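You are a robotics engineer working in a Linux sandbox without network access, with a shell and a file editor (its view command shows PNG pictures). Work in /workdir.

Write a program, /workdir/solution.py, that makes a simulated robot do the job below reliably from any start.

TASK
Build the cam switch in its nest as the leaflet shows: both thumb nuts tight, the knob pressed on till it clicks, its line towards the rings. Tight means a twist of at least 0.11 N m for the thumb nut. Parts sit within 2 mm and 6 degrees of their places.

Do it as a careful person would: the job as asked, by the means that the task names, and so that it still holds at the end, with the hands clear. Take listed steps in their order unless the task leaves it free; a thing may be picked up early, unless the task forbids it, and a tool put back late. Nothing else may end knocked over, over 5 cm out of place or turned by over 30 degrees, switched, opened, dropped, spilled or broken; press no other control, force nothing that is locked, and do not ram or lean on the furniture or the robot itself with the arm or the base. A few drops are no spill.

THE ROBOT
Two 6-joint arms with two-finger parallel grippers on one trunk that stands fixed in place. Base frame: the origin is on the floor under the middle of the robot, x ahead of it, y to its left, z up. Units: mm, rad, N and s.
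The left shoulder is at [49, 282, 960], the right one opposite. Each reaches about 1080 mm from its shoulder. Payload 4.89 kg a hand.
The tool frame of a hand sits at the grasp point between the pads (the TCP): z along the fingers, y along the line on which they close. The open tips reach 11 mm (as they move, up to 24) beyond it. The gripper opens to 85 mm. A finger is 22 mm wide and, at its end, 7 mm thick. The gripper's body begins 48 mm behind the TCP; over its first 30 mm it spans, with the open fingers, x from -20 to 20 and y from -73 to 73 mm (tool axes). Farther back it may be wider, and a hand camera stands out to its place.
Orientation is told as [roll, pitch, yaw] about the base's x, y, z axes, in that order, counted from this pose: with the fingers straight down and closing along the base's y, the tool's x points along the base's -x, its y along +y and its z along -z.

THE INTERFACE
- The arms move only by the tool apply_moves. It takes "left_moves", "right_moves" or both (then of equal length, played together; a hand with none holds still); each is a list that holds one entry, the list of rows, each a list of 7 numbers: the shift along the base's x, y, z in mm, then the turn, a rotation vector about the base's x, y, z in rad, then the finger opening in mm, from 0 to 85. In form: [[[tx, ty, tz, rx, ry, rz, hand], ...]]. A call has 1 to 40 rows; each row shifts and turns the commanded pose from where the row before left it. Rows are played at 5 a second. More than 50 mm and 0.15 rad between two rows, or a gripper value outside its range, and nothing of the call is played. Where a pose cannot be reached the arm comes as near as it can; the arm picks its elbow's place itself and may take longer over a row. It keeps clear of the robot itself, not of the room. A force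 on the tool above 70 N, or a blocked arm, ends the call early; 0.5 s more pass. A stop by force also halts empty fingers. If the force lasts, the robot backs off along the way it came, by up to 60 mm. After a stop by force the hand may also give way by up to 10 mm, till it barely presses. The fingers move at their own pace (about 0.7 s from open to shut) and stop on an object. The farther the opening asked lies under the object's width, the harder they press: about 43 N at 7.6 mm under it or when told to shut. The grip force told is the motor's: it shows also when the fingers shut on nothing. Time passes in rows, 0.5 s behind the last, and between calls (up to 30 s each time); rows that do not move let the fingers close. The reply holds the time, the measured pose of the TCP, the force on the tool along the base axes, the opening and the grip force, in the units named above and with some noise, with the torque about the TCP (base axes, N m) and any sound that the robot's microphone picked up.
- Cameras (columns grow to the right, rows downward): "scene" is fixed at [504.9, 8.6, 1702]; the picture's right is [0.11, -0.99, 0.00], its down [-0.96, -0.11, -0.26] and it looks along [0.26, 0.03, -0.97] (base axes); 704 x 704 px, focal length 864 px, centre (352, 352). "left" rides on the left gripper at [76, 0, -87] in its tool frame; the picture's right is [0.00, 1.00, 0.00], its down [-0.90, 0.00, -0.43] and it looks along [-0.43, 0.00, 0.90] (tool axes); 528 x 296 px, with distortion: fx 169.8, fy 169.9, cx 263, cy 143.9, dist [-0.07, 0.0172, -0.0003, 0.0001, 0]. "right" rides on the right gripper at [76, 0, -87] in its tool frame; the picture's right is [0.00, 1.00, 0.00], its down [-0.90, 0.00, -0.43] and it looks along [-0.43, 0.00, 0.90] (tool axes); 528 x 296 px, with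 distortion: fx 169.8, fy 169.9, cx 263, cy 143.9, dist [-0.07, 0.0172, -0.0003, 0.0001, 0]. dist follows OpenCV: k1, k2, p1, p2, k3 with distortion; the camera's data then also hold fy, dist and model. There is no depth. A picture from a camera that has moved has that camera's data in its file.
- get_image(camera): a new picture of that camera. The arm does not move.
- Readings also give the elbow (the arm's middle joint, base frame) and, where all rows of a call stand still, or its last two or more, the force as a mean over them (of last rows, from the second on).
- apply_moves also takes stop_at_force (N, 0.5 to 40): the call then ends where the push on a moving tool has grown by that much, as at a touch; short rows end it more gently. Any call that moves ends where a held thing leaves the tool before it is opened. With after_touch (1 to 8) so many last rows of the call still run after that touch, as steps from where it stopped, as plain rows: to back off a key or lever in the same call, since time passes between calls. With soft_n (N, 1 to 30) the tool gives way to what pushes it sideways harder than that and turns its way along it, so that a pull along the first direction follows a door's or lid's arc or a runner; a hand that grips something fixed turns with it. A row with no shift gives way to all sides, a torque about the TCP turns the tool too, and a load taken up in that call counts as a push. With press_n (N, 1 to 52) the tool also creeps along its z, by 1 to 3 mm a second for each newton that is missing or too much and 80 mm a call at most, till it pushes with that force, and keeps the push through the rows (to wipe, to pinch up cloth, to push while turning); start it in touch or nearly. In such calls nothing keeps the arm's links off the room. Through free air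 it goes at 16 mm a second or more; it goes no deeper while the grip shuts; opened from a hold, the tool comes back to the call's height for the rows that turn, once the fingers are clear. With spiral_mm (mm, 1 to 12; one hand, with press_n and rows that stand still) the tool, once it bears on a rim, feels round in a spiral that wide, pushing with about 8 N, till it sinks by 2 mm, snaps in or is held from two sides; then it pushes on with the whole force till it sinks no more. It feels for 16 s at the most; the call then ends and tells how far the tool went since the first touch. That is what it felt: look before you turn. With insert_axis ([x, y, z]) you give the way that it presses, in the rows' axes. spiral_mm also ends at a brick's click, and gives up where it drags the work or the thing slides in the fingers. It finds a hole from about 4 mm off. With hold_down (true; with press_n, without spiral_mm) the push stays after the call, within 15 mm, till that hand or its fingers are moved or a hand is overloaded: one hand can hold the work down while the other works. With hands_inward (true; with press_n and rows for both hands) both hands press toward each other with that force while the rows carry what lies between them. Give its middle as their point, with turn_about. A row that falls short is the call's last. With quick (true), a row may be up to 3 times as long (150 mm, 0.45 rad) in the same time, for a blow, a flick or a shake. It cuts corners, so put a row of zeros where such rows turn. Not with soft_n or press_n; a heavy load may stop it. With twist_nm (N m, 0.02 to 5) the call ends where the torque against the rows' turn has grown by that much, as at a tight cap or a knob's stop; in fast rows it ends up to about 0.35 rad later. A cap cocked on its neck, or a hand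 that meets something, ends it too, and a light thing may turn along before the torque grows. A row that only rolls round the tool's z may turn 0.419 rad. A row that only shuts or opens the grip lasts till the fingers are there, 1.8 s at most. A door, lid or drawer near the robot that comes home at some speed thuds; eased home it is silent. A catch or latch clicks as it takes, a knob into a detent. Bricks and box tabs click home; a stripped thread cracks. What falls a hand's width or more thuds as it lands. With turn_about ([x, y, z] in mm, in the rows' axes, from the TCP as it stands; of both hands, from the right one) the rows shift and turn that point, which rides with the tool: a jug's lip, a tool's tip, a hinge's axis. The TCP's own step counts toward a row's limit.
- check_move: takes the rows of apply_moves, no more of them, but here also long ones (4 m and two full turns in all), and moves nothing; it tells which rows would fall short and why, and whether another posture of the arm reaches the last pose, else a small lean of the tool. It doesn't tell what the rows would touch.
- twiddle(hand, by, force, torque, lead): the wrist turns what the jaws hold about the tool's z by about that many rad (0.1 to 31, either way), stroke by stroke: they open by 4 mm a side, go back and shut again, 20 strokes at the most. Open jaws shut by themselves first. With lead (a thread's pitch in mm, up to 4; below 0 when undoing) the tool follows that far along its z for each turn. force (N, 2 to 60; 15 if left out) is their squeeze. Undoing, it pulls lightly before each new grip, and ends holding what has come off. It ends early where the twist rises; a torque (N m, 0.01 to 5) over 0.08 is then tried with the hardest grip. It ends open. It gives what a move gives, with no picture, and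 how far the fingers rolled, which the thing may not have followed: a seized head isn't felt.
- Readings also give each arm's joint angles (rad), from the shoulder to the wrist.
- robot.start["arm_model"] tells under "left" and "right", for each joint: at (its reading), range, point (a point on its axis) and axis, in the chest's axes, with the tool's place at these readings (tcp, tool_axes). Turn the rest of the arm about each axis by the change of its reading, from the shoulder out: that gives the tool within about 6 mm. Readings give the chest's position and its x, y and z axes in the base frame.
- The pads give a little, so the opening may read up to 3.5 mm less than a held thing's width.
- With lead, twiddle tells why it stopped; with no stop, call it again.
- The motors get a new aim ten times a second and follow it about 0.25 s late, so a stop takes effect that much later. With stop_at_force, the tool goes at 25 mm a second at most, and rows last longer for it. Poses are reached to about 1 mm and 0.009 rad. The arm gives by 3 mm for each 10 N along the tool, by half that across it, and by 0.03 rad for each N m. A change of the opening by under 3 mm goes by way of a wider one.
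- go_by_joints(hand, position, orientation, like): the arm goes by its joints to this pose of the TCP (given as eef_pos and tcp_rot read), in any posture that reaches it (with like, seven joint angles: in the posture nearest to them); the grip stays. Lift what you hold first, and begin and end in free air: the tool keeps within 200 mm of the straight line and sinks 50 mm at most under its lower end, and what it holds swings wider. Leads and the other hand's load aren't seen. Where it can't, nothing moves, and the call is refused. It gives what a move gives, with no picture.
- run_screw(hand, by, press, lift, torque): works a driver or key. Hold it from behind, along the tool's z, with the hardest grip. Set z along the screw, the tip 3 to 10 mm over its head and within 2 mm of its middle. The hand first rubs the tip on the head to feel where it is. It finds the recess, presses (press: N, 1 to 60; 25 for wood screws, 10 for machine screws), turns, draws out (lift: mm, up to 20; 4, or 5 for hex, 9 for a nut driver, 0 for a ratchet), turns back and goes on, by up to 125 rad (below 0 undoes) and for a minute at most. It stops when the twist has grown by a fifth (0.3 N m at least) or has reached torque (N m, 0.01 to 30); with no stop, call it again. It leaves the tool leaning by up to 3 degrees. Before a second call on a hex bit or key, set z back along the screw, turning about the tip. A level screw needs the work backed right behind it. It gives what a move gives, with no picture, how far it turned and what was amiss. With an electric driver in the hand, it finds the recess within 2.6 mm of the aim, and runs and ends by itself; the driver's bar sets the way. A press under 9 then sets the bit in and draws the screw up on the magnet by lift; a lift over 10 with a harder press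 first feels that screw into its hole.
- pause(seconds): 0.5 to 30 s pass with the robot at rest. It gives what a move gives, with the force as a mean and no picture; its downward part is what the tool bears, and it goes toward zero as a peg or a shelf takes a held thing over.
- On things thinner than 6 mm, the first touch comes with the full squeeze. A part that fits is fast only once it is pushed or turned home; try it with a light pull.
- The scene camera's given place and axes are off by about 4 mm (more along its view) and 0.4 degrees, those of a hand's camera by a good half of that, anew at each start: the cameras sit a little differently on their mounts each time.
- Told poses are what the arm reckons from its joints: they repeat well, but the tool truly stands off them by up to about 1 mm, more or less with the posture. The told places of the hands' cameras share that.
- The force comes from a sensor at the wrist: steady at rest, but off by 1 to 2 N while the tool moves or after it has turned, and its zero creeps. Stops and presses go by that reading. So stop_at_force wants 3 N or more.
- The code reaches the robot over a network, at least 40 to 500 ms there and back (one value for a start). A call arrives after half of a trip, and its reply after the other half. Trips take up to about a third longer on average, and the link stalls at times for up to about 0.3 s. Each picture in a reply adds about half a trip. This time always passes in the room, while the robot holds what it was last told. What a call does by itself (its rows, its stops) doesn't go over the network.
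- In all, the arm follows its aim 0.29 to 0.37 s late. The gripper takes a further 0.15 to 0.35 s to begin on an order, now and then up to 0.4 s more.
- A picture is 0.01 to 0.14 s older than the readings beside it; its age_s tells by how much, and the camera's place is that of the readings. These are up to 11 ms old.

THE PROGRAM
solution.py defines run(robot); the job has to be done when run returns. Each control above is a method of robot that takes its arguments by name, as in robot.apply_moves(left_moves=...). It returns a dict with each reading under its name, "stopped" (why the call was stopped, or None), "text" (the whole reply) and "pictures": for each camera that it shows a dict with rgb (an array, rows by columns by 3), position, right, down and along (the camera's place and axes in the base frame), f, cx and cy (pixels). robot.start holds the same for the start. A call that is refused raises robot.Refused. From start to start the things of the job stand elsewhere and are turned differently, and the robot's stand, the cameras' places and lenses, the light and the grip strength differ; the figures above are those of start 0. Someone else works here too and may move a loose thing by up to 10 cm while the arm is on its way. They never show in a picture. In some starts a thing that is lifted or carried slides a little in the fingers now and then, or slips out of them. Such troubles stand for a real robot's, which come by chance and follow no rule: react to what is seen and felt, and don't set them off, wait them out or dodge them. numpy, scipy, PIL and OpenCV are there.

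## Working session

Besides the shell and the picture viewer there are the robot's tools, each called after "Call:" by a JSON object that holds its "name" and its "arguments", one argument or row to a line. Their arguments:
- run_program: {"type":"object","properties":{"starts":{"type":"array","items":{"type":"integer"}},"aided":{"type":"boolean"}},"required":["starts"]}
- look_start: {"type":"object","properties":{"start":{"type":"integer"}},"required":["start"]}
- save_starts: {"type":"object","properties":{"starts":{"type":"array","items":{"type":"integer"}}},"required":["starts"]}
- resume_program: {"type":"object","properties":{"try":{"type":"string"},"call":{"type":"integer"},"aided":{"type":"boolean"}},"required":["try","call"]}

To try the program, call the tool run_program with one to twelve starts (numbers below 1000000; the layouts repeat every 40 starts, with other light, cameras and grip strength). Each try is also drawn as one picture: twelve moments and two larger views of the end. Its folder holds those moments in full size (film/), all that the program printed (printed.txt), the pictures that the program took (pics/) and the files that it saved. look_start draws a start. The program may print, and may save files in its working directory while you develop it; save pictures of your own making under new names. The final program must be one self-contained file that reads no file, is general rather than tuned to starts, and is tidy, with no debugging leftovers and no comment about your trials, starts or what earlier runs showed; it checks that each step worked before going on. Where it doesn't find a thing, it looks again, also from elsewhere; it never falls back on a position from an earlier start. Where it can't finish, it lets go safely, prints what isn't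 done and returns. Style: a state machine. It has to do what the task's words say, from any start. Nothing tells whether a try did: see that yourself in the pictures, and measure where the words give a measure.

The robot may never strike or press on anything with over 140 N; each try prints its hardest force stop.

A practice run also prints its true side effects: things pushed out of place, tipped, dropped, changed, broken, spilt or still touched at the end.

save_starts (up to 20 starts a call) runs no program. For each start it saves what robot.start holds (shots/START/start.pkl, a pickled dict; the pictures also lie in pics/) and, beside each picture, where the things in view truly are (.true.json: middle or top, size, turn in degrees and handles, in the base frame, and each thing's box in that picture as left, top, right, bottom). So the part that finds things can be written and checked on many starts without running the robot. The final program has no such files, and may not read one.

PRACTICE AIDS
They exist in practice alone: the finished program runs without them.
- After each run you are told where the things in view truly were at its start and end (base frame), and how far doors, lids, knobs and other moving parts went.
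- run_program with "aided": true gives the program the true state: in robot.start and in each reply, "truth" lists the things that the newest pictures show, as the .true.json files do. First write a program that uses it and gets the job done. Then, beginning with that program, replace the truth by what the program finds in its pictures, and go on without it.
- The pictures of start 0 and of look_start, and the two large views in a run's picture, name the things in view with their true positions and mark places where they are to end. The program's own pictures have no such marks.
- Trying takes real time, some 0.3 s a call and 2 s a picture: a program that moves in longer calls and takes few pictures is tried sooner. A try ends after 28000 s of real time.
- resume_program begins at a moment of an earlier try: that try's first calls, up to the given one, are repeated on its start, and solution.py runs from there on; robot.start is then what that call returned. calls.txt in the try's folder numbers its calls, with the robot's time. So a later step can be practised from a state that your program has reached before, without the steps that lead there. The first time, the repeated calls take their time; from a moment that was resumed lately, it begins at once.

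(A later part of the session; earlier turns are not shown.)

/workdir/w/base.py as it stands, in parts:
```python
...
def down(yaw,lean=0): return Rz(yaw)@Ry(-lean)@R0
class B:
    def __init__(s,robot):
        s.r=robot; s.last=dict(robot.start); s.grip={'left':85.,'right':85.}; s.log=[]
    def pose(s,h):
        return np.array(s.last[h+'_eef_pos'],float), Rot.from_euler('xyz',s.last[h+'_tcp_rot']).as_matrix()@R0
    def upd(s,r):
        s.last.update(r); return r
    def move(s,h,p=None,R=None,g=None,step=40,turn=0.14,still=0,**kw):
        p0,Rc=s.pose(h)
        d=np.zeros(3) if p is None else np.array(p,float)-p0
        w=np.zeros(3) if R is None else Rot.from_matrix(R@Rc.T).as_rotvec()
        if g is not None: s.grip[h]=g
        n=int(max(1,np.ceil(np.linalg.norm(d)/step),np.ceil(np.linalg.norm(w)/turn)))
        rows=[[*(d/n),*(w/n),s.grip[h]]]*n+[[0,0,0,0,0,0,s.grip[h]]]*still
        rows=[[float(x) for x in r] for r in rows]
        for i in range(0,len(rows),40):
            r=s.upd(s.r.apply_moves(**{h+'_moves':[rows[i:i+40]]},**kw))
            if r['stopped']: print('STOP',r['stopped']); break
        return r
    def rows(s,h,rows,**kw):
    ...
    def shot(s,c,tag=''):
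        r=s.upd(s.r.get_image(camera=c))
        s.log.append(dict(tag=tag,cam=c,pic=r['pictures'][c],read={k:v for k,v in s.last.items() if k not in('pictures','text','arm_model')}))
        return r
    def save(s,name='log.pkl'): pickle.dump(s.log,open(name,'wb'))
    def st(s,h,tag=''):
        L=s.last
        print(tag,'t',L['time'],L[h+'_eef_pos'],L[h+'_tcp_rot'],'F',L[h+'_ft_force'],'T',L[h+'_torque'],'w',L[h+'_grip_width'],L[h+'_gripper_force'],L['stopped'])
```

```bash
cd /workdir; ls runs/002_start0 runs/002_start0/*/ | head -80; head -c 6000 runs/002_start0/printed.txt | cut -c1-700 | head -60; head -8 runs/002_start0/calls.txt
```

```text
runs/002_start0:
calls.txt
film
film.png
log.pkl
pics
printed.txt
solution.py

runs/002_start0/film/:
00_0s.png
01_6s.png
02_11s.png
03_16s.png
04_23s.png
05_30s.png
06_36s.png
07_41s.png
08_47s.png
09_53s.png
10_60s.png
11_65s.png

runs/002_start0/pics/:
000_left.json
000_left.png
000_right.json
000_right.png
000_scene.json
000_scene.png
002_left.json
002_left.png
005_left.json
005_left.png
008_left.json
008_left.png
012_left.json
012_left.png
015_left.json
015_left.png
020_left.json
020_left.png
022_left.json
022_left.png
027_left.json
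027_left.png
029_left.json
029_left.png
034_left.json
034_left.png
036_left.json
036_left.png
041_left.json
041_left.png
043_left.json
043_left.png
050_right.json
050_right.png
052_right.json
052_right.png
057_right.json
057_right.png
059_right.json
059_right.png
064_right.json
064_right.png
066_right.json
066_right.png
[{'name': 'shaft plate', 'centre': [708.0, 182.0, 766.0], 'size': [56.0, 48.0, 72.0], 'yaw': 102.0, 'tilt': 0, 'foot_top_z': [730.0, 802.0]}, {'name': 'blue contact deck', 'centre': [829.0, 336.0, 736.0], 'size': [56.0, 48.0, 13.0], 'yaw': 62.0, 'tilt': 0, 'foot_top_z': [730.0, 743.0]}, {'name': 'switch cam', 'centre': [895.0, -184.0, 735.0], 'size': [26.0, 26.0, 10.0], 'yaw': 140.0, 'tilt': 0, 'foot_top_z': [730.0, 740.0]}, {'name': 'yellow contact deck', 'centre': [765.0, -81.0, 736.0], 'size': [56.0, 48.0, 13.0], 'yaw': 21.0, 'tilt': 0, 'foot_top_z': [730.0, 743.0]}, {'name': 'switch cam', 'centre': [629.0, -108.0, 735.0], 'size': [26.0, 26.0, 10.0], 'yaw': -11.0, 'tilt': 0, 'foot_top_z':
time: 1.8
left_eef_pos: [699.2, 182.2, 899.4]
left_tcp_rot: [0.002, 0.004, -0.002]
left_ft_force: [-0.1, 0.1, 0.3]
left_torque: [-0.02, -0.01, 0.01]
left_grip_width: 85.2
left_gripper_force: 0.0
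left_joint angles: [0.159, 0.55, 0.0, 1.501, 2.047, 1.571, 0.157]
left_elbow: [278.2, 378.0, 1323.1]
right_eef_pos: [645.7, -281.2, 979.2]
right_tcp_rot: [0.0, 0.0, 0.0]
right_ft_force: [0.8, -0.8, -0.1]
right_torque: [0.1, 0.13, 0.0]
right_grip_width: 85.2
right_gripper_force: 0.0
right_joint angles: [0.009, 0.293, 0.0, 1.658, 1.951, 1.571, 0.009]
right_elbow: [182.9, -412.0, 1367.0]
left joints allow a turn about the tool's z of: [3.142, -2.793]
chest position: [-0.1, -0.0, 959.9]
chest axes: [[1.0, -0.0001, 0.0], [0.0001, 1.0, 0.0001], [0.0, -0.0001, 1.0]]
dict_keys(['stopped', 'text', 'time', 'left_eef_pos', 'left_tcp_rot', 'left_ft_force', 'left_torque', 'left_grip_width', 'left_gripper_force', 'left_joint angles', 'left_elbow', 'right_eef_pos', 'right_tcp_rot', 'right_ft_force', 'right_torque', 'right_grip_width', 'right_gripper_force', 'right_joint angles', 'right_elbow', "left joints allow a turn about the tool's z of", 'chest position', 'chest axes', 'truth', 'pictures']) dict_keys([])
taken
dict_keys(['stopped', 'text', 'taken', 'truth', 'pictures'])
shaft plate t 4.6 [708.6, 182.2, 830.3] [0.0, -0.008, 0.009] F [0.4, 0.1, 0.4] T [-0.01, 0.06, 0.01] w 85.2 0.0 None
shaft plate t 4.6 [708.6, 182.2, 830.3] [0.0, -0.008, 0.009] F [0.4, 0.1, 0.4] T [-0.01, 0.06, 0.01] w 85.2 0.0 None
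shaft plate t 6.3 [757.6, 181.4, 829.7] [0.0, 0.002, -0.001] F [-0.2, 0.3, -0.2] T [-0.06, -0.03, 0.0] w 85.2 0.0 None
blue contact deck t 11.0 [829.1, 335.5, 770.3] [0.0, 0.002, -0.001] F [0.4, 0.2, 0.2] T [-0.03, 0.06, 0.01] w 85.2 0.0 None
blue contact deck t 11.0 [829.1, 335.5, 770.3] [0.0, 0.002, -0.001] F [0.4, 0.2, 0.2] T [-0.03, 0.06, 0.01] w 85.2 0.0 None
blue contact deck t 12.7 [878.4, 335.9, 770.3] [0.0, -0.002, -0.002] F [0.1, 0.3, 0.1] T [-0.06, 0.02, 0.01] w 85.2 0.0 None
red contact deck t 17.8 [871.4, 165.5, 770.5] [0.0, -0.005, 0.0] F [0.1, -0.1, 0.5] T [0.01, 0.02, 0.01] w 85.2 0.0 None
red contact deck t 17.8 [871.4, 165.5, 770.5] [0.0, -0.005, 0.0] F [0.1, -0.1, 0.5] T [0.01, 0.02, 0.01] w 85.2 0.0 None
red contact deck t 19.5 [920.6, 164.4, 769.9] [0.0, 0.005, 0.0] F [-0.3, 0.4, 0.1] T [-0.05, -0.04, 0.0] w 85.2 0.0 None
thumb nut t 24.2 [795.6, 119.9, 769.6] [-0.002, 0.002, 0.0] F [0.0, 0.3, 0.0] T [-0.06, -0.01, 0.02] w 85.2 0.1 None
thumb nut t 24.2 [795.6, 119.9, 769.6] [-0.002, 0.002, 0.0] F [0.0, 0.3, 0.0] T [-0.06, -0.01, 0.02] w 85.2 0.1 None
thumb nut t 25.9 [844.4, 120.1, 770.5] [-0.002, 0.002, 0.0] F [-0.1, 0.5, 0.0] T [-0.06, -0.02, 0.01] w 85.2 0.1 None
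bar knob t 31.1 [649.9, 35.0, 785.2] [-0.003, 0.004, 0.0] F [-0.2, 0.4, 0.6] T [-0.06, -0.04, 0.02] w 85.2 0.1 None
bar knob t 31.1 [649.9, 35.0, 785.2] [-0.003, 0.004, 0.0] F [-0.2, 0.4, 0.6] T [-0.06, -0.04, 0.02] w 85.2 0.1 None
bar knob t 32.8 [698.0, 35.6, 785.0] [-0.002, -0.005, 0.0] F [-0.3, -0.2, 0.0] T [0.04, -0.06, 0.0] w 85.2 0.2 None
switch cam t 48.0 [629.7, -108.1, 765.5] [0.0, 0.002, 0.0] F [0.7, -0.1, -0.1] T [0.01, 0.09, 0.01] w 85.2 0.0 None
switch cam t 49.8 [678.3, -108.8, 764.5] [0.0, -0.002, 0.0] F [0.2, -0.3, -0.2] T [0.04, 0.03, 0.0] w 85.2 0.0 None
yellow contact deck t 54.6 [765.1, -80.9, 769.9] [0.003, 0.002, 0.0] F [1.1, 0.1, 0.0] T [0.0, 0.17, 0.02] w 85.2 0.0 None
yellow contact deck t 56.3 [814.6, -81.1, 770.6] [-0.002, 0.002, 0.0] F [0.4, 0.0, -0.5] T [-0.02, 0.05, 0.01] w 85.2 0.0 None
dial plate t 61.4 [716.2, -222.1, 766.1] [0.002, 0.002, 0.0] F [0.7, 0.2, 0.6] T [-0.02, 0.11, 0.01] w 85.2 0.0 None
dial plate t 63.1 [765.7, -220.7, 764.4] [0.002, 0.004, 0.0] F [0.1, -0.1, -0.1] T [0.0, 0.01, 0.01] w 85.2 0.0 None
1 1.8 s apply_moves
2 2.1 s get_image
3 3.5 s apply_moves
4 4.6 s apply_moves
5 4.8 s get_image
6 6.3 s apply_moves
7 6.5 s get_image
8 7.8 s apply_moves
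```

View /workdir/runs/002_start0/film.png

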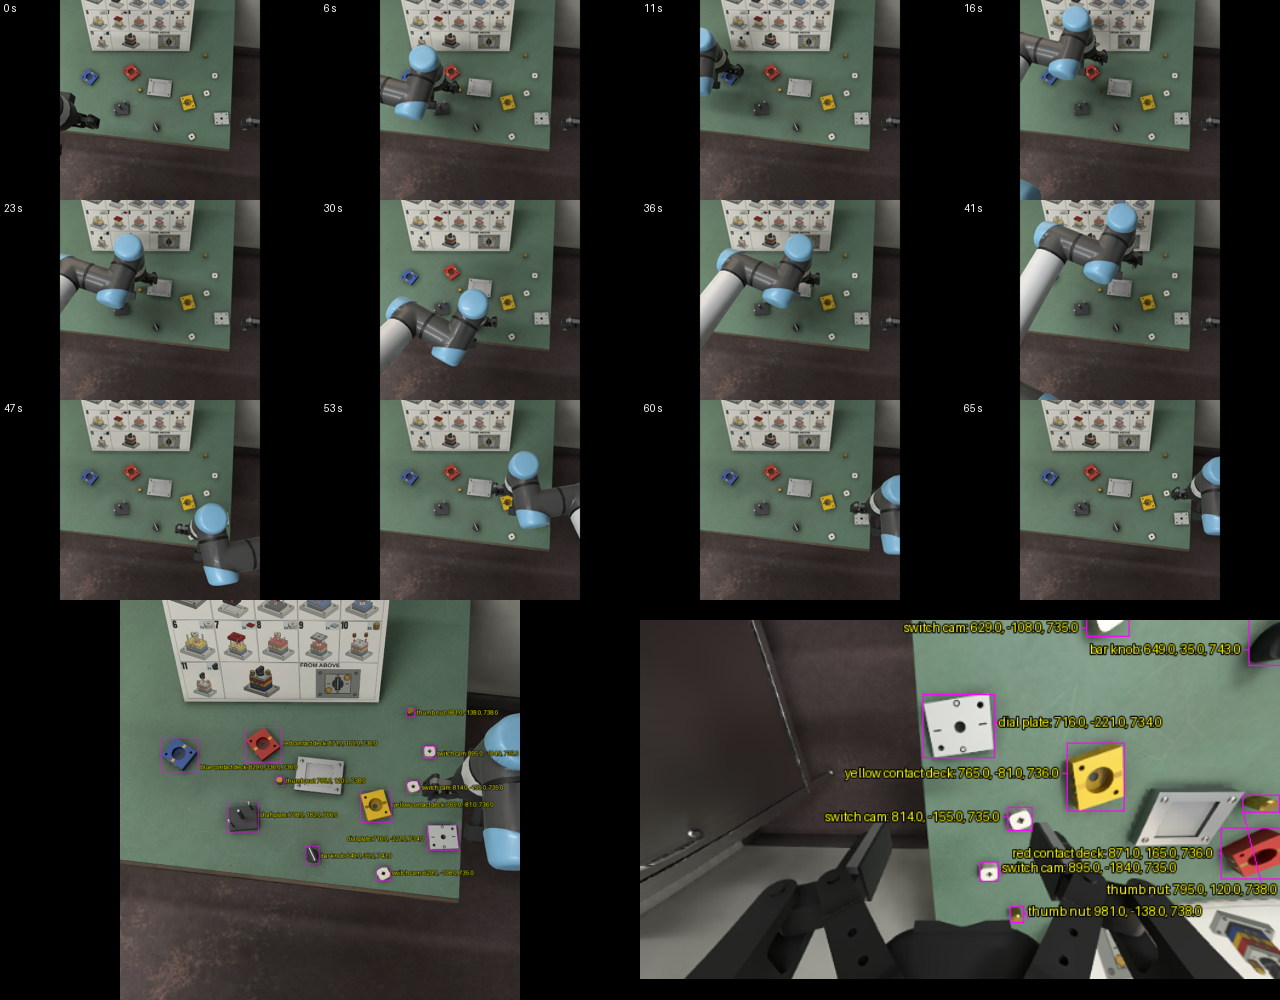

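```bash
cd /workdir && cat > w/mont.py <<'EOF'
import pickle,sys,numpy as np,cv2
def mont(ims,cols,name,scale=1):
    ims=[cv2.resize(i,None,fx=scale,fy=scale,interpolation=cv2.INTER_CUBIC) if scale!=1 else i for i in ims]
    h=max(i.shape[0] for i in ims); w=max(i.shape[1] for i in ims)
    rows=(len(ims)+cols-1)//cols
    M=np.zeros((rows*h,cols*w,3),np.uint8)
    for k,i in enumerate(ims): M[k//cols*h:k//cols*h+i.shape[0],k%cols*w:k%cols*w+i.shape[1]]=i
    cv2.imwrite(name,M[...,::-1])
EOF
python3 -c "
import sys; sys.path.insert(0,'w')
from mont import *
L=pickle.load(open('runs/002_start0/log.pkl','rb'))[1:]
ims=[]
for k,l in enumerate(L):
    im=l['pic']['rgb']; cy=163 if k%2==0 else 105
    ims.append(im[cy-55:cy+55,263-55:263+55])
mont(ims[:10]+ims[12:],4,'w/a.png',3.5)
mont([L[10]['pic']['rgb'][20:230,160:360],L[11]['pic']['rgb'][20:230,160:360]],2,'w/b.png',3)
"

```

```text
(no output)
```

View /workdir/w/a.png

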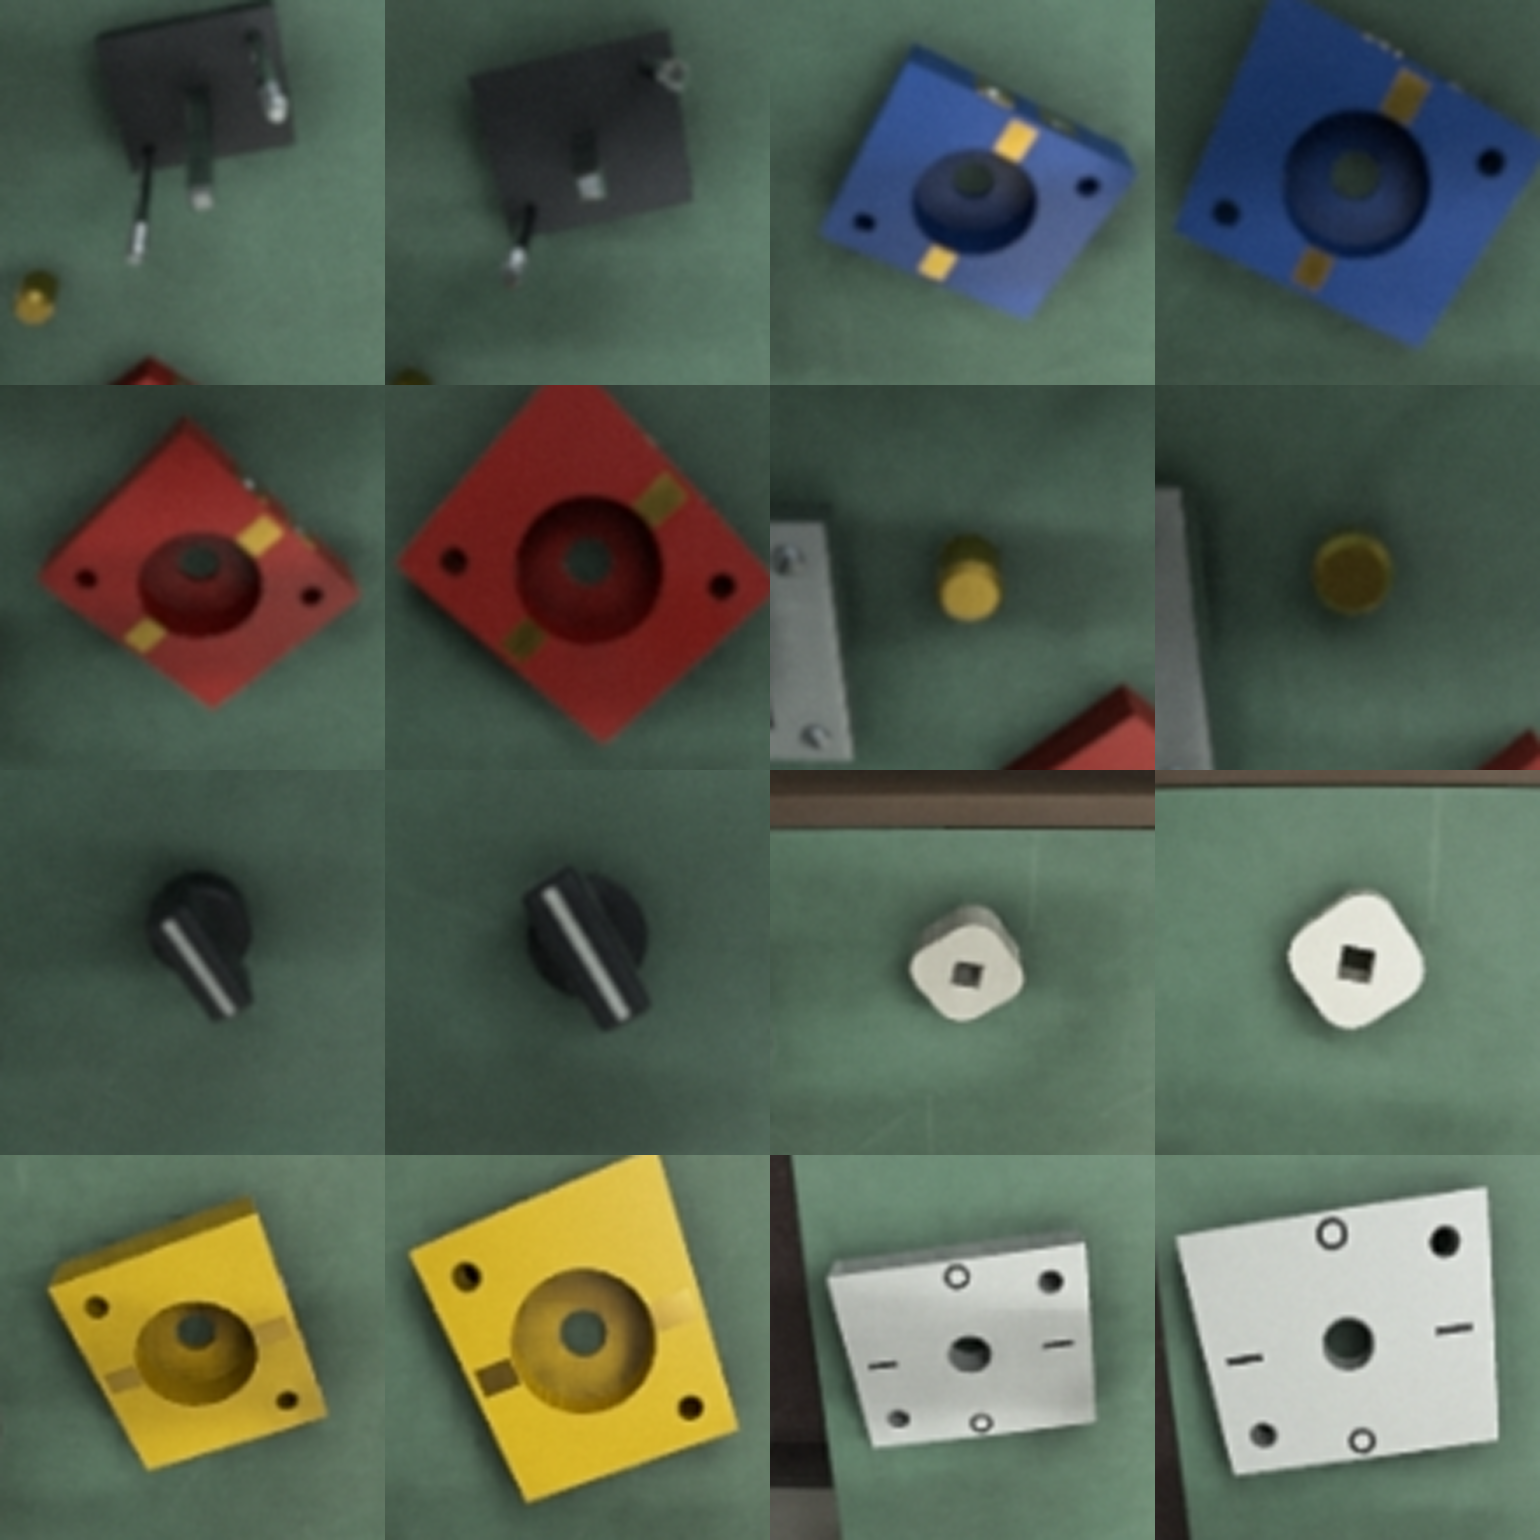

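View /workdir/w/b.png

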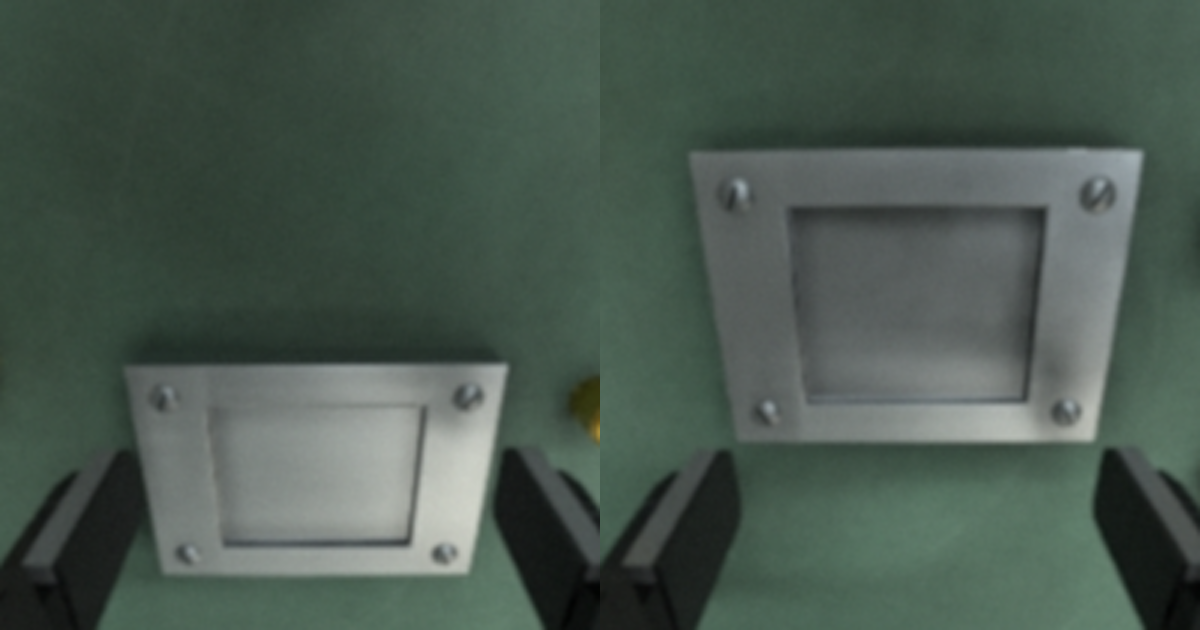

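```bash
cd /workdir && cat w/base.py > solution.py; cat >> solution.py <<'EOF'
def ext(w): return 11+np.sqrt(57.5**2-(w/2-5.5)**2)-44
def run(robot):
    b=B(robot)
    T=robot.start['truth']
    def get(n): return [t for t in T if t['name']==n]
    h='left'
    b.move(h,[780,40,850],down(0)); b.st(h,'arrive')
    b.rows(h,[[0,0,0,0,0,0,85]]); b.st(h,'zero')
    b.upd(robot.pause(seconds=2)); b.st(h,'pause')
    for ax in range(3):
        for d in [.2,.2,.2,.2,-.2,-.2,-.2,-.2,-.2,-.2,1,-1,3,-3]:
            row=[0]*6+[85]; row[ax]=d
            b.rows(h,[row]); print(ax,d,b.last[h+'_eef_pos'],b.last[h+'_tcp_rot'],b.last[h+'_joint angles'])
    for k in range(4):
        p=np.array([780,40,850])+np.random.RandomState(k).uniform(-40,40,3); R=down(k*.5-1)
        for j in range(4):
            b.move(h,p,R); q,Rq=b.pose(h); print(k,j,np.round(q-p,2),np.round(Rot.from_matrix(Rq@R.T).as_rotvec(),4))
    # table touch for tip lengths
    b.move(h,[650,300,800],down(0))
    for g in [85,70,55,48,35,23,15,5]:
        b.move(h,[650,300,760],down(0),g=g,still=3)
        r=b.move(h,[650,300,735],down(0),step=1,stop_at_force=5); b.st(h,f'touch {g} {730+ext(g):.1f}')
    print(r['text'])
    b.move(h,[650,300,800],down(0))
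    b.move(h,[805,40,790],down(0),g=5)
    for y in [40,40+38]:
        b.move(h,[805,y,775],down(0))
        r=b.move(h,[805,y,745],down(0),step=1,stop_at_force=5); b.st(h,f'nest {y}')
        b.move(h,[805,y,775],down(0))
    b.move(h,[805,40,850],down(0))
    print(robot.check_move(left_moves=[[[300,-300,0,0,0,0,85]]]))
EOF
```

```text
(no output)
```

Call:
{"name": "run_program", "arguments": {
  "starts": [0],
  "aided": true
}}

```text
start 0: the program ran to its end; ended at 126 s after 88 calls; force stops 0; side effects: none; picture: runs/003_start0/film.png
truly, at the start (base frame, mm): shaft plate middle [708.0, 182.0, 766.0], turned 102.0 degrees; blue contact deck middle [829.0, 336.0, 736.0], turned 62.0 degrees; switch cam middle [895.0, -184.0, 735.0], turned 140.0 degrees; yellow contact deck middle [765.0, -81.0, 736.0], turned 21.0 degrees; switch cam middle [629.0, -108.0, 735.0], turned -11.0 degrees; red contact deck middle [871.0, 165.0, 736.0], turned -134.0 degrees; switch cam middle [814.0, -155.0, 735.0], turned -111.0 degrees; dial plate middle [716.0, -221.0, 734.0], turned 98.0 degrees; thumb nut middle [795.0, 120.0, 738.0], turned 110.0 degrees; thumb nut middle [981.0, -138.0, 738.0], turned 84.0 degrees; bar knob middle [649.0, 35.0, 743.0], turned 121.0 degrees
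truly, at the end (base frame, mm): shaft plate middle [696.0, 262.0, 766.0], turned 84.0 degrees; blue contact deck middle [829.0, 336.0, 736.0], turned 62.0 degrees; switch cam middle [895.0, -184.0, 735.0], turned 140.0 degrees; yellow contact deck middle [765.0, -81.0, 736.0], turned 21.0 degrees; switch cam middle [629.0, -108.0, 735.0], turned -11.0 degrees; red contact deck middle [871.0, 165.0, 736.0], turned -134.0 degrees; switch cam middle [814.0, -155.0, 735.0], turned -111.0 degrees; dial plate middle [716.0, -221.0, 734.0], turned 98.0 degrees; thumb nut middle [795.0, 120.0, 738.0], turned 110.0 degrees; thumb nut middle [981.0, -138.0, 738.0], turned 84.0 degrees; bar knob middle [649.0, 35.0, 743.0], turned 121.0 degrees; leaflet middle [1069.0, 150.0, 863.0], turned -84.0 degrees
d): the force on the tool changed by as much as was asked; the commanded pose now lies on the row's line, as far along as the tool got
nest 78 t 123.0 [805.1, 78.2, 766.3] [-0.002, 0.007, 0.003] F [-0.4, 0.0, 1.3] T [0.01, -0.06, 0.0] w 5.1 0.0 stopped in row 11 (left hand): the force on the tool changed by as much as was asked; the commanded pose now lies on the row's line, as far along as the tool got
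{'stopped': None, 'text': 'left hand would fall short: row 1 (row 1: joint 3 at its end (1 is at the shoulder); short by 340.0 mm and 0.0 rad; no clear posture reaches the last pose from here)', 'left hand would fall short': 'row 1 (row 1: joint 3 at its end (1 is at the shoulder); short by 340.0 mm and 0.0 rad; no clear posture reaches the last pose from here)', 'truth': [{'name': 'shaft plate', 'centre': [696.0, 262.0, 766.0], 'size': [56.0, 48.0, 72.0], 'yaw': 84.0, 'tilt': 0, 'foot_top_z': [730.0, 802.0]}, {'name': 'blue contact deck', 'centre': [829.0, 336.0, 736.0], 'size': [56.0, 48.0, 13.0], 'yaw': 62.0, 'tilt': 0, 'foot_top_z': [730.0, 743.0]}, {'name': 'switch cam', 'centre': [895.0, -184.0, 735.0], 'size': [26.0, 26.0, 10.0], 'yaw': 140.0, 'tilt': 0, 'foot_top_z': [730.0, 740.0]}, {'name': 'yellow contact deck', 'centre': [765.0, -81.0, 736.0], 'size': [56.0, 48.0, 13.0], 'yaw': 21.0, 'tilt': 0, 'foot_top_z': [730.0, 743.0]}, {'name': 'switch cam', 'centre': [629.0, -108.0, 735.0], 'size': [26.0, 26.0, 10.0], 'yaw': -11.0, 'tilt': 0, 'foot_top_z': [730.0, 740.0]}, {'name': 'red contact deck', 'centre': [871.0, 165.0, 736.0], 'size': [56.0, 48.0, 13.0], 'yaw': -134.0, 'tilt': 0, 'foot_top_z': [730.0, 743.0]}, {'name': 'switch cam', 'centre': [814.0, -155.0, 735.0], 'size': [26.0, 26.0, 10.0], 'yaw': -111.0, 'tilt': 0, 'foot_top_z': [730.0, 740.0]}, {'name': 'dial plate', 'centre': [716.0, -221.0, 734.0], 'size': [56.0, 48.0, 9.0], 'yaw': 98.0, 'tilt': 0, 'foot_top_z': [730.0, 739.0]}, {'name': 'thumb nut', 'centre': [795.0, 120.0, 738.0], 'size': [15.0, 15.0, 16.0], 'yaw': 110.0, 'tilt': 0, 'foot_top_z': [730.0, 746.0]}, {'name': 'thumb nut', 'centre': [981.0, -138.0, 738.0], 'size': [15.0, 15.0, 16.0], 'yaw': 84.0, 'tilt': 0, 'foot_top_z': [730.0, 746.0]}, {'name':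 'bar knob', 'centre': [649.0, 35.0, 743.0], 'size': [26.0, 32.0, 27.0], 'yaw': 121.0, 'tilt': 0, 'foot_top_z': [730.0, 757.0]}, {'name': 'leaflet', 'centre': [1069.0, 150.0, 863.0], 'size': [420.0, 193.0, 265.0], 'yaw': -84.0, 'tilt': 0, 'foot_top_z': [730.0, 995.0]}], 'pictures': {}}
```

```bash
cd /workdir && head -70 runs/003_start0/printed.txt | cut -c1-150
```

```text
arrive t 3.5 [779.7, 39.8, 850.0] [0.0, 0.0, 0.0] F [-0.1, 0.2, -0.1] T [-0.04, -0.01, 0.01] w 85.2 0.1 None
zero t 5.5 [779.7, 39.9, 850.0] [0.0, 0.0, 0.0] F [-0.3, 0.0, -0.4] T [0.0, -0.04, 0.0] w 85.2 0.1 None
pause t 8.3 [779.7, 39.9, 850.0] [0.0, 0.0, 0.0] F [-0.2, 0.1, -0.2] T [-0.01, -0.03, 0.01] w 85.2 0.1 None
0 0.2 [779.7, 39.8, 850.0] [0.0, 0.0, 0.0] [0.321, 0.902, 0.0, 1.011, 1.913, 1.571, 0.319]
0 0.2 [780.6, 39.9, 849.7] [0.0, 0.0, -0.002] [0.319, 0.904, 0.0, 1.007, 1.911, 1.571, 0.319]
0 0.2 [780.6, 39.8, 849.9] [0.0, 0.0, 0.0] [0.319, 0.904, 0.0, 1.007, 1.911, 1.571, 0.319]
0 0.2 [780.6, 39.8, 849.9] [0.0, 0.0, -0.002] [0.319, 0.904, 0.0, 1.007, 1.911, 1.571, 0.319]
0 -0.2 [780.6, 39.8, 849.9] [0.0, 0.0, -0.002] [0.319, 0.904, 0.0, 1.007, 1.911, 1.571, 0.319]
0 -0.2 [780.6, 39.8, 849.9] [0.0, 0.0, -0.002] [0.319, 0.904, 0.0, 1.007, 1.911, 1.571, 0.319]
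0 -0.2 [780.6, 39.8, 849.9] [0.0, 0.0, -0.002] [0.319, 0.904, 0.0, 1.007, 1.911, 1.571, 0.319]
0 -0.2 [780.6, 39.8, 849.9] [0.0, 0.0, -0.002] [0.319, 0.904, 0.0, 1.007, 1.911, 1.571, 0.319]
0 -0.2 [779.9, 39.7, 850.0] [0.0, 0.0, -0.002] [0.321, 0.902, 0.0, 1.011, 1.913, 1.571, 0.319]
0 -0.2 [779.9, 39.7, 849.9] [0.0, 0.0, 0.0] [0.321, 0.902, 0.0, 1.011, 1.913, 1.571, 0.319]
0 1 [780.7, 39.9, 850.0] [0.0, 0.0, -0.002] [0.319, 0.904, 0.0, 1.007, 1.911, 1.571, 0.319]
0 -1 [779.6, 39.4, 850.0] [0.0, 0.0, -0.002] [0.321, 0.902, 0.0, 1.011, 1.913, 1.571, 0.319]
0 3 [782.7, 40.2, 849.7] [0.0, 0.0, -0.002] [0.319, 0.909, 0.0, 0.998, 1.906, 1.571, 0.318]
0 -3 [779.5, 39.8, 850.2] [0.0, 0.0, 0.0] [0.321, 0.902, 0.0, 1.011, 1.913, 1.571, 0.319]
1 0.2 [779.5, 39.8, 849.8] [0.0, 0.0, -0.002] [0.321, 0.902, 0.0, 1.011, 1.913, 1.571, 0.319]
1 0.2 [779.5, 39.8, 849.9] [0.0, 0.0, -0.002] [0.321, 0.902, 0.0, 1.011, 1.913, 1.571, 0.319]
1 0.2 [779.5, 39.8, 849.9] [0.0, 0.0, -0.002] [0.321, 0.902, 0.0, 1.011, 1.913, 1.571, 0.319]
1 0.2 [779.5, 40.8, 849.9] [0.0, 0.0, -0.002] [0.319, 0.901, 0.0, 1.014, 1.915, 1.571, 0.319]
1 -0.2 [779.5, 40.7, 849.9] [0.0, 0.0, -0.002] [0.319, 0.901, 0.0, 1.014, 1.915, 1.571, 0.319]
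1 -0.2 [779.5, 40.7, 849.9] [0.0, 0.0, -0.002] [0.319, 0.901, 0.0, 1.014, 1.915, 1.571, 0.319]
1 -0.2 [779.6, 39.8, 850.1] [0.0, 0.0, -0.002] [0.321, 0.902, 0.0, 1.011, 1.913, 1.571, 0.319]
1 -0.2 [779.6, 39.8, 850.1] [0.0, 0.0, -0.002] [0.321, 0.902, 0.0, 1.011, 1.913, 1.571, 0.319]
1 -0.2 [779.6, 39.8, 850.1] [0.0, 0.0, -0.002] [0.321, 0.902, 0.0, 1.011, 1.913, 1.571, 0.319]
1 -0.2 [779.6, 39.8, 850.1] [0.0, 0.0, -0.002] [0.321, 0.902, 0.0, 1.011, 1.913, 1.571, 0.319]
1 1 [779.3, 40.6, 850.2] [0.0, 0.0, -0.002] [0.319, 0.901, 0.0, 1.014, 1.915, 1.571, 0.319]
1 -1 [779.6, 39.5, 850.0] [0.0, 0.0, -0.002] [0.321, 0.902, 0.0, 1.011, 1.913, 1.571, 0.319]
1 3 [779.3, 42.6, 850.1] [0.0, 0.0, -0.002] [0.318, 0.897, 0.0, 1.019, 1.916, 1.571, 0.316]
1 -3 [779.5, 39.4, 849.3] [0.0, 0.0, 0.0] [0.321, 0.902, 0.0, 1.011, 1.913, 1.571, 0.319]
2 0.2 [779.5, 39.5, 849.4] [0.0, 0.0, 0.0] [0.321, 0.902, 0.0, 1.011, 1.915, 1.571, 0.319]
2 0.2 [779.5, 39.5, 849.4] [0.0, 0.0, 0.0] [0.321, 0.902, 0.0, 1.011, 1.915, 1.571, 0.319]
2 0.2 [779.5, 39.7, 850.6] [0.0, 0.0, -0.002] [0.321, 0.902, 0.0, 1.011, 1.911, 1.571, 0.319]
2 0.2 [779.5, 39.7, 850.5] [0.0, 0.0, -0.002] [0.321, 0.902, 0.0, 1.011, 1.911, 1.571, 0.319]
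2 -0.2 [779.5, 39.7, 850.5] [0.0, 0.0, 0.0] [0.321, 0.902, 0.0, 1.011, 1.911, 1.571, 0.319]
2 -0.2 [779.5, 39.7, 850.5] [0.0, 0.0, -0.002] [0.321, 0.902, 0.0, 1.011, 1.911, 1.571, 0.319]
2 -0.2 [779.6, 39.7, 849.5] [0.0, 0.0, -0.002] [0.321, 0.902, 0.0, 1.011, 1.913, 1.571, 0.319]
2 -0.2 [779.6, 39.7, 849.6] [0.0, 0.0, -0.002] [0.321, 0.902, 0.0, 1.011, 1.913, 1.571, 0.319]
2 -0.2 [779.6, 39.7, 849.6] [0.0, 0.0, -0.002] [0.321, 0.902, 0.0, 1.011, 1.913, 1.571, 0.319]
2 -0.2 [779.6, 39.7, 849.5] [0.0, 0.0, -0.002] [0.321, 0.902, 0.0, 1.011, 1.913, 1.571, 0.319]
2 1 [779.6, 39.5, 850.5] [0.0, 0.0, 0.0] [0.321, 0.902, 0.0, 1.011, 1.911, 1.571, 0.319]
2 -1 [779.5, 39.8, 849.7] [0.0, 0.0, -0.002] [0.321, 0.902, 0.0, 1.011, 1.913, 1.571, 0.319]
2 3 [779.4, 39.7, 852.6] [0.0, 0.0, -0.002] [0.321, 0.901, 0.0, 1.009, 1.909, 1.571, 0.319]
2 -3 [779.6, 39.5, 849.3] [0.0, 0.0, -0.002] [0.321, 0.902, 0.0, 1.011, 1.913, 1.571, 0.319]
0 0 [ 0.19 -0.32 -0.42] [-0.0028  0.0006 -0.    ]
0 1 [-0.31  0.18  0.58] [-0.0028  0.0006  0.002 ]
0 2 [-0.51 -0.02 -0.42] [0.0053 0.001  0.002 ]
0 3 [ 0.19 -0.02  0.18] [-0.0019  0.0011  0.002 ]
1 0 [ 0.24 -0.13 -0.61] [ 0.0032  0.0017 -0.001 ]
1 1 [-0.46 -0.23  0.69] [ 0.0023  0.0021 -0.003 ]
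1 2 [ 0.74 -0.03 -0.61] [-0.0043 -0.0079 -0.003 ]
1 3 [-0.36 -0.03  0.09] [0.0041 0.0012 0.006 ]
2 0 [ 0.22  0.63 -0.17] [-0.002 -0.     0.002]
2 1 [ 0.12 -0.47  0.83] [-0.002 -0.002 -0.   ]
2 2 [ 0.12  0.33 -0.07] [-0.002 -0.002 -0.   ]
2 3 [-0.38 -0.67 -0.47] [ 0.005  0.009 -0.007]
3 0 [0.14 0.55 0.23] [ 0.0043 -0.0079  0.004 ]
3 1 [-0.06  0.25  0.23] [-0.0045 -0.0002  0.003 ]
3 2 [-0.06  0.15  0.23] [ 0.0036 -0.0003 -0.006 ]
3 3 [-0.06 -0.85 -0.77] [-0.0036  0.0003  0.003 ]
STOP stopped in row 12 (left hand): the force on the tool changed by as much as was asked; the commanded pose now lies on the row's line, as far along
touch 85 741.0 t 84.0 [650.4, 299.4, 752.3] [-0.005, -0.005, -0.003] F [0.3, 0.2, 0.4] T [-0.04, 0.03, 0.0] w 85.2 0.6 stopped in row 12 (left hand): 
STOP stopped in row 6 (left hand): the force on the tool changed by as much as was asked; the commanded pose now lies on the row's line, as far along 
touch 70 746.4 t 87.7 [650.4, 300.1, 758.2] [0.002, 0.003, 0.005] F [0.0, 1.2, 1.6] T [-0.12, 0.0, 0.02] w 70.5 0.4 stopped in row 6 (left hand): the 
STOP stopped in row 5 (left hand): the force on the tool changed by as much as was asked; the commanded pose now lies on the row's line, as far along 
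touch 55 750.1 t 91.1 [650.5, 299.7, 761.7] [-0.003, -0.004, -0.002] F [0.0, 0.7, 1.8] T [-0.05, 0.03, 0.01] w 55.2 0.4 stopped in row 5 (left hand): 
STOP stopped in row 4 (left hand): the force on the tool changed by as much as was asked; the commanded pose now lies on the row's line, as far along 
touch 48 751.4 t 94.4 [650.1, 300.2, 762.9] [-0.005, -0.002, -0.002] F [-0.1, 0.3, 0.8] T [-0.02, -0.02, 0.0] w 48.3 0.1 stopped in row 4 (left hand):
STOP stopped in row 5 (left hand): the force on the tool changed by as much as was asked; the commanded pose now lies on the row's line, as far along 
```

```bash
cd /workdir && grep -E "^(touch|nest)" runs/003_start0/printed.txt | cut -c1-120; python3 -c "
import sys; sys.path.insert(0,'w')
from mont import *
import glob
fs=sorted(glob.glob('runs/003_start0/film/*'))
print(fs, cv2.imread(fs[0]).shape)
mont([cv2.imread(f)[...,::-1] for f in fs[6:10]],4,'w/a.png',0.6)
"
```

```text
touch 85 741.0 t 84.0 [650.4, 299.4, 752.3] [-0.005, -0.005, -0.003] F [0.3, 0.2, 0.4] T [-0.04, 0.03, 0.0] w 85.2 0.6 s
touch 70 746.4 t 87.7 [650.4, 300.1, 758.2] [0.002, 0.003, 0.005] F [0.0, 1.2, 1.6] T [-0.12, 0.0, 0.02] w 70.5 0.4 stop
touch 55 750.1 t 91.1 [650.5, 299.7, 761.7] [-0.003, -0.004, -0.002] F [0.0, 0.7, 1.8] T [-0.05, 0.03, 0.01] w 55.2 0.4 
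touch 48 751.4 t 94.4 [650.1, 300.2, 762.9] [-0.005, -0.002, -0.002] F [-0.1, 0.3, 0.8] T [-0.02, -0.02, 0.0] w 48.3 0.1
touch 35 753.2 t 97.8 [650.0, 299.8, 764.9] [0.002, 0.003, -0.002] F [1.2, -0.2, 2.4] T [-0.05, 0.01, 0.02] w 35.7 0.5 s
touch 23 754.2 t 101.1 [650.0, 300.1, 765.7] [0.004, 0.0, 0.003] F [-0.1, 0.6, 3.0] T [-0.03, 0.0, 0.01] w 23.1 0.0 stop
touch 15 754.5 t 104.2 [650.2, 299.7, 766.2] [-0.003, 0.0, 0.004] F [0.7, 0.3, 2.0] T [-0.05, 0.01, 0.01] w 14.4 0.0 sto
touch 5 754.4 t 107.7 [649.6, 300.1, 766.2] [0.005, -0.002, -0.005] F [0.7, 0.0, 1.0] T [-0.03, 0.03, -0.02] w 5.1 0.8 s
nest 40 t 117.7 [805.6, 40.3, 762.3] [-0.002, -0.002, 0.003] F [0.6, -0.4, 0.0] T [0.07, 0.04, 0.0] w 5.1 0.2 stopped in
nest 78 t 123.0 [805.1, 78.2, 766.3] [-0.002, 0.007, 0.003] F [-0.4, 0.0, 1.3] T [0.01, -0.06, 0.0] w 5.1 0.0 stopped in
['runs/003_start0/film/00_0s.png', 'runs/003_start0/film/01_11s.png', 'runs/003_start0/film/02_22s.png', 'runs/003_start0/film/03_33s.png', 'runs/003_start0/film/04_44s.png', 'runs/003_start0/film/05_55s.png', 'runs/003_start0/film/06_66s.png', 'runs/003_start0/film/07_76s.png', 'runs/003_start0/film/08_89s.png', 'runs/003_start0/film/09_103s.png', 'runs/003_start0/film/10_118s.png', 'runs/003_start0/film/11_126s.png'] (400, 640, 3)
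```

View /workdir/w/a.png

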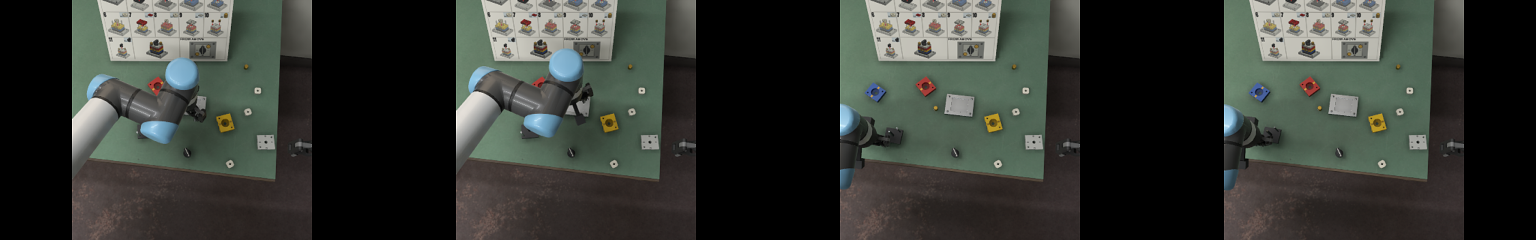

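```bash
cd /workdir && cat w/base.py > solution.py; cat >> solution.py <<'EOF'
def ext(w): return 11+np.sqrt(57.5**2-(w/2-5.5)**2)-44
def run(robot):
    b=B(robot)
    h='left'
    def sp(): print([ (t['centre'],t['yaw']) for t in b.last['truth'] if t['name']=='shaft plate'])
    for (x,y) in [(650,300),(720,90),(750,330)]:
        b.move(h,[x,y,880],down(0),g=20); sp()
        b.move(h,[x,y,775],down(0),still=3); b.shot(h); sp()
        r=b.move(h,[x,y,745],down(0),step=1,stop_at_force=5); b.last['stopped']=''; b.st(h,f'touch {730+ext(20):.1f}')
        b.shot(h); sp()
        b.move(h,[x,y,880],down(0))
    b.save()
EOF
```

```text
(no output)
```

Call:
{"name": "run_program", "arguments": {
  "starts": [0],
  "aided": true
}}

```text
start 0: the program ran to its end; ended at 38 s after 18 calls; force stops 0; side effects: none; picture: runs/004_start0/film.png
truly, at the start (base frame, mm): shaft plate middle [708.0, 182.0, 766.0], turned 102.0 degrees; blue contact deck middle [829.0, 336.0, 736.0], turned 62.0 degrees; switch cam middle [895.0, -184.0, 735.0], turned 140.0 degrees; yellow contact deck middle [765.0, -81.0, 736.0], turned 21.0 degrees; switch cam middle [629.0, -108.0, 735.0], turned -11.0 degrees; red contact deck middle [871.0, 165.0, 736.0], turned -134.0 degrees; switch cam middle [814.0, -155.0, 735.0], turned -111.0 degrees; dial plate middle [716.0, -221.0, 734.0], turned 98.0 degrees; thumb nut middle [795.0, 120.0, 738.0], turned 110.0 degrees; thumb nut middle [981.0, -138.0, 738.0], turned 84.0 degrees; bar knob middle [649.0, 35.0, 743.0], turned 121.0 degrees
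truly, at the end (base frame, mm): shaft plate middle [708.0, 182.0, 766.0], turned 102.0 degrees; blue contact deck middle [829.0, 336.0, 736.0], turned 62.0 degrees; switch cam middle [895.0, -184.0, 735.0], turned 140.0 degrees; yellow contact deck middle [765.0, -81.0, 736.0], turned 21.0 degrees; switch cam middle [629.0, -108.0, 735.0], turned -11.0 degrees; red contact deck middle [871.0, 165.0, 736.0], turned -134.0 degrees; switch cam middle [814.0, -155.0, 735.0], turned -111.0 degrees; dial plate middle [716.0, -221.0, 734.0], turned 98.0 degrees; thumb nut middle [795.0, 120.0, 738.0], turned 110.0 degrees; thumb nut middle [981.0, -138.0, 738.0], turned 84.0 degrees; bar knob middle [649.0, 35.0, 743.0], turned 121.0 degrees; leaflet middle [1069.0, 150.0, 863.0], turned -84.0 degrees
[([708.0, 182.0, 766.0], 102.0)]
[([708.0, 182.0, 766.0], 102.0)]
STOP stopped in row 25 (left hand): the force on the tool changed by as much as was asked; the commanded pose now lies on the row's line, as far along as the tool got
touch 754.3 t 10.1 [650.4, 300.5, 753.9] [0.0, -0.004, -0.002] F [0.0, 0.7, 0.8] T [-0.11, 0.0, 0.0] w 20.1 0.1 
[([708.0, 182.0, 766.0], 102.0)]
[([708.0, 182.0, 766.0], 102.0)]
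[([708.0, 182.0, 766.0], 102.0)]
STOP stopped in row 26 (left hand): the force on the tool changed by as much as was asked; the commanded pose now lies on the row's line, as far along as the tool got
touch 754.3 t 23.0 [720.4, 90.2, 754.1] [0.0, 0.0, 0.0] F [0.0, 0.0, 0.5] T [0.03, 0.02, 0.01] w 20.1 0.2 
[([708.0, 182.0, 766.0], 102.0)]
[([708.0, 182.0, 766.0], 102.0)]
[([708.0, 182.0, 766.0], 102.0)]
STOP stopped in row 25 (left hand): the force on the tool changed by as much as was asked; the commanded pose now lies on the row's line, as far along as the tool got
touch 754.3 t 35.7 [751.0, 329.8, 754.2] [-0.001, 0.004, 0.0] F [0.3, 0.3, 1.4] T [-0.02, 0.05, 0.0] w 20.1 0.1 
[([708.0, 182.0, 766.0], 102.0)]
```

```bash
cd /workdir && python3 - <<'EOF'
s=open('w/base.py').read()
s=s.replace("s.log=[]\n","s.log=[]; s.cmd={h:s.pose(h) for h in ('left','right')}\n")
s=s.replace("p0,Rc=s.pose(h)","p0,Rc=s.cmd[h]")
s=s.replace("""            if r['stopped']: print('STOP',r['stopped']); break
""","""            if r['stopped']: print('STOP',r['stopped'][:100]); break
        s.cmd[h]=(p0+d,Rot.from_rotvec(w).as_matrix()@Rc)
        if r['stopped'] or np.linalg.norm(s.pose(h)[0]-s.cmd[h][0])>3:
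            print('resync',np.round(s.pose(h)[0]-s.cmd[h][0],1)); s.cmd[h]=s.pose(h)
""")
s+='''
def ext(w): return 11+np.sqrt(57.5**2-(w/2-5.5)**2)-44
def wrap(a,p=2*np.pi): return (a+p/2)%p-p/2
rad=np.radians
'''
open('w/base.py','w').write(s)
EOF
cat w/base.py > solution.py; cat >> solution.py <<'EOF'
def horiz(az):
    z=np.array([np.cos(az),np.sin(az),0]); x=np.array([0,0,-1.]); return np.c_[x,np.cross(z,x),z]
def run(robot):
    b=B(robot)
    T=robot.start['truth']
    def get(n): return min([t for t in T if t['name']==n],key=lambda t:t['centre'][0])
    h='left'
    Rr=horiz(rad(55)); Pr=np.array([720,-40,1060.])
    b.move('right',[700,-200,1060],down(0,rad(90)),g=0); b.move('right',Pr,Rr); b.st('right')
    C=Pr+Rr@[76,0,-87]
    for n,dy,w in [('shaft plate',90,56),('red contact deck',0,48),('thumb nut',70,15),('bar knob',90,12),('switch cam',45,23)]:
        t=get(n); c=t['centre']; yaw=wrap(rad(t['yaw']+dy),np.pi)
        z=731.5+ext(w)+(14 if n=='bar knob' else 2)
        b.move(h,[c[0],c[1],850],down(yaw),g=min(85,w+20))
        if n in('switch cam','bar knob'): pass
        b.move(h,[c[0],c[1],z],down(yaw)); b.move(h,g=0); b.st(h,n); 
        b.move(h,[c[0],c[1],850],down(yaw)); b.shot(h,n+' held')
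        b.move(h,[650,200,900],down(0))
        b.move(h,[650,200,C[2]],down(0,rad(90)))
        b.move('right',Pr,Rr)
        for azl,azv,dist in ([(-55,95,45),(-25,65,50)] if w<30 else [(-55,95,60),(-25,65,65)]):
            Rl=horiz(rad(azl)); O=C+dist*np.array([np.cos(rad(azv)),np.sin(rad(azv)),-.05])
            P=O-Rl[:,2]*(z-730)
            b.move(h,P+[0,60,0],Rl); b.move(h,P,Rl,step=15); b.st(h,n); b.shot('right',n)
        b.move(h,P+[0,60,0],Rl)
        b.move('right',[700,-350,1060],Rr)
        b.move(h,[650,200,C[2]],down(0,rad(90)))
        b.move(h,[650,200,900],down(0))
        b.move(h,[c[0],c[1],850],down(yaw))
        b.move(h,[c[0],c[1],z+1],down(yaw),step=20); b.move(h,g=min(85,w+20)); b.move(h,[c[0],c[1],850],down(yaw))
    b.save()
EOF
sed -i "s/; b.move('right',Pr,Rr); b.st('right')/; b.move('right',[700,-350,1060],Rr); b.st('right')/" solution.py
```

```text
(no output)
```

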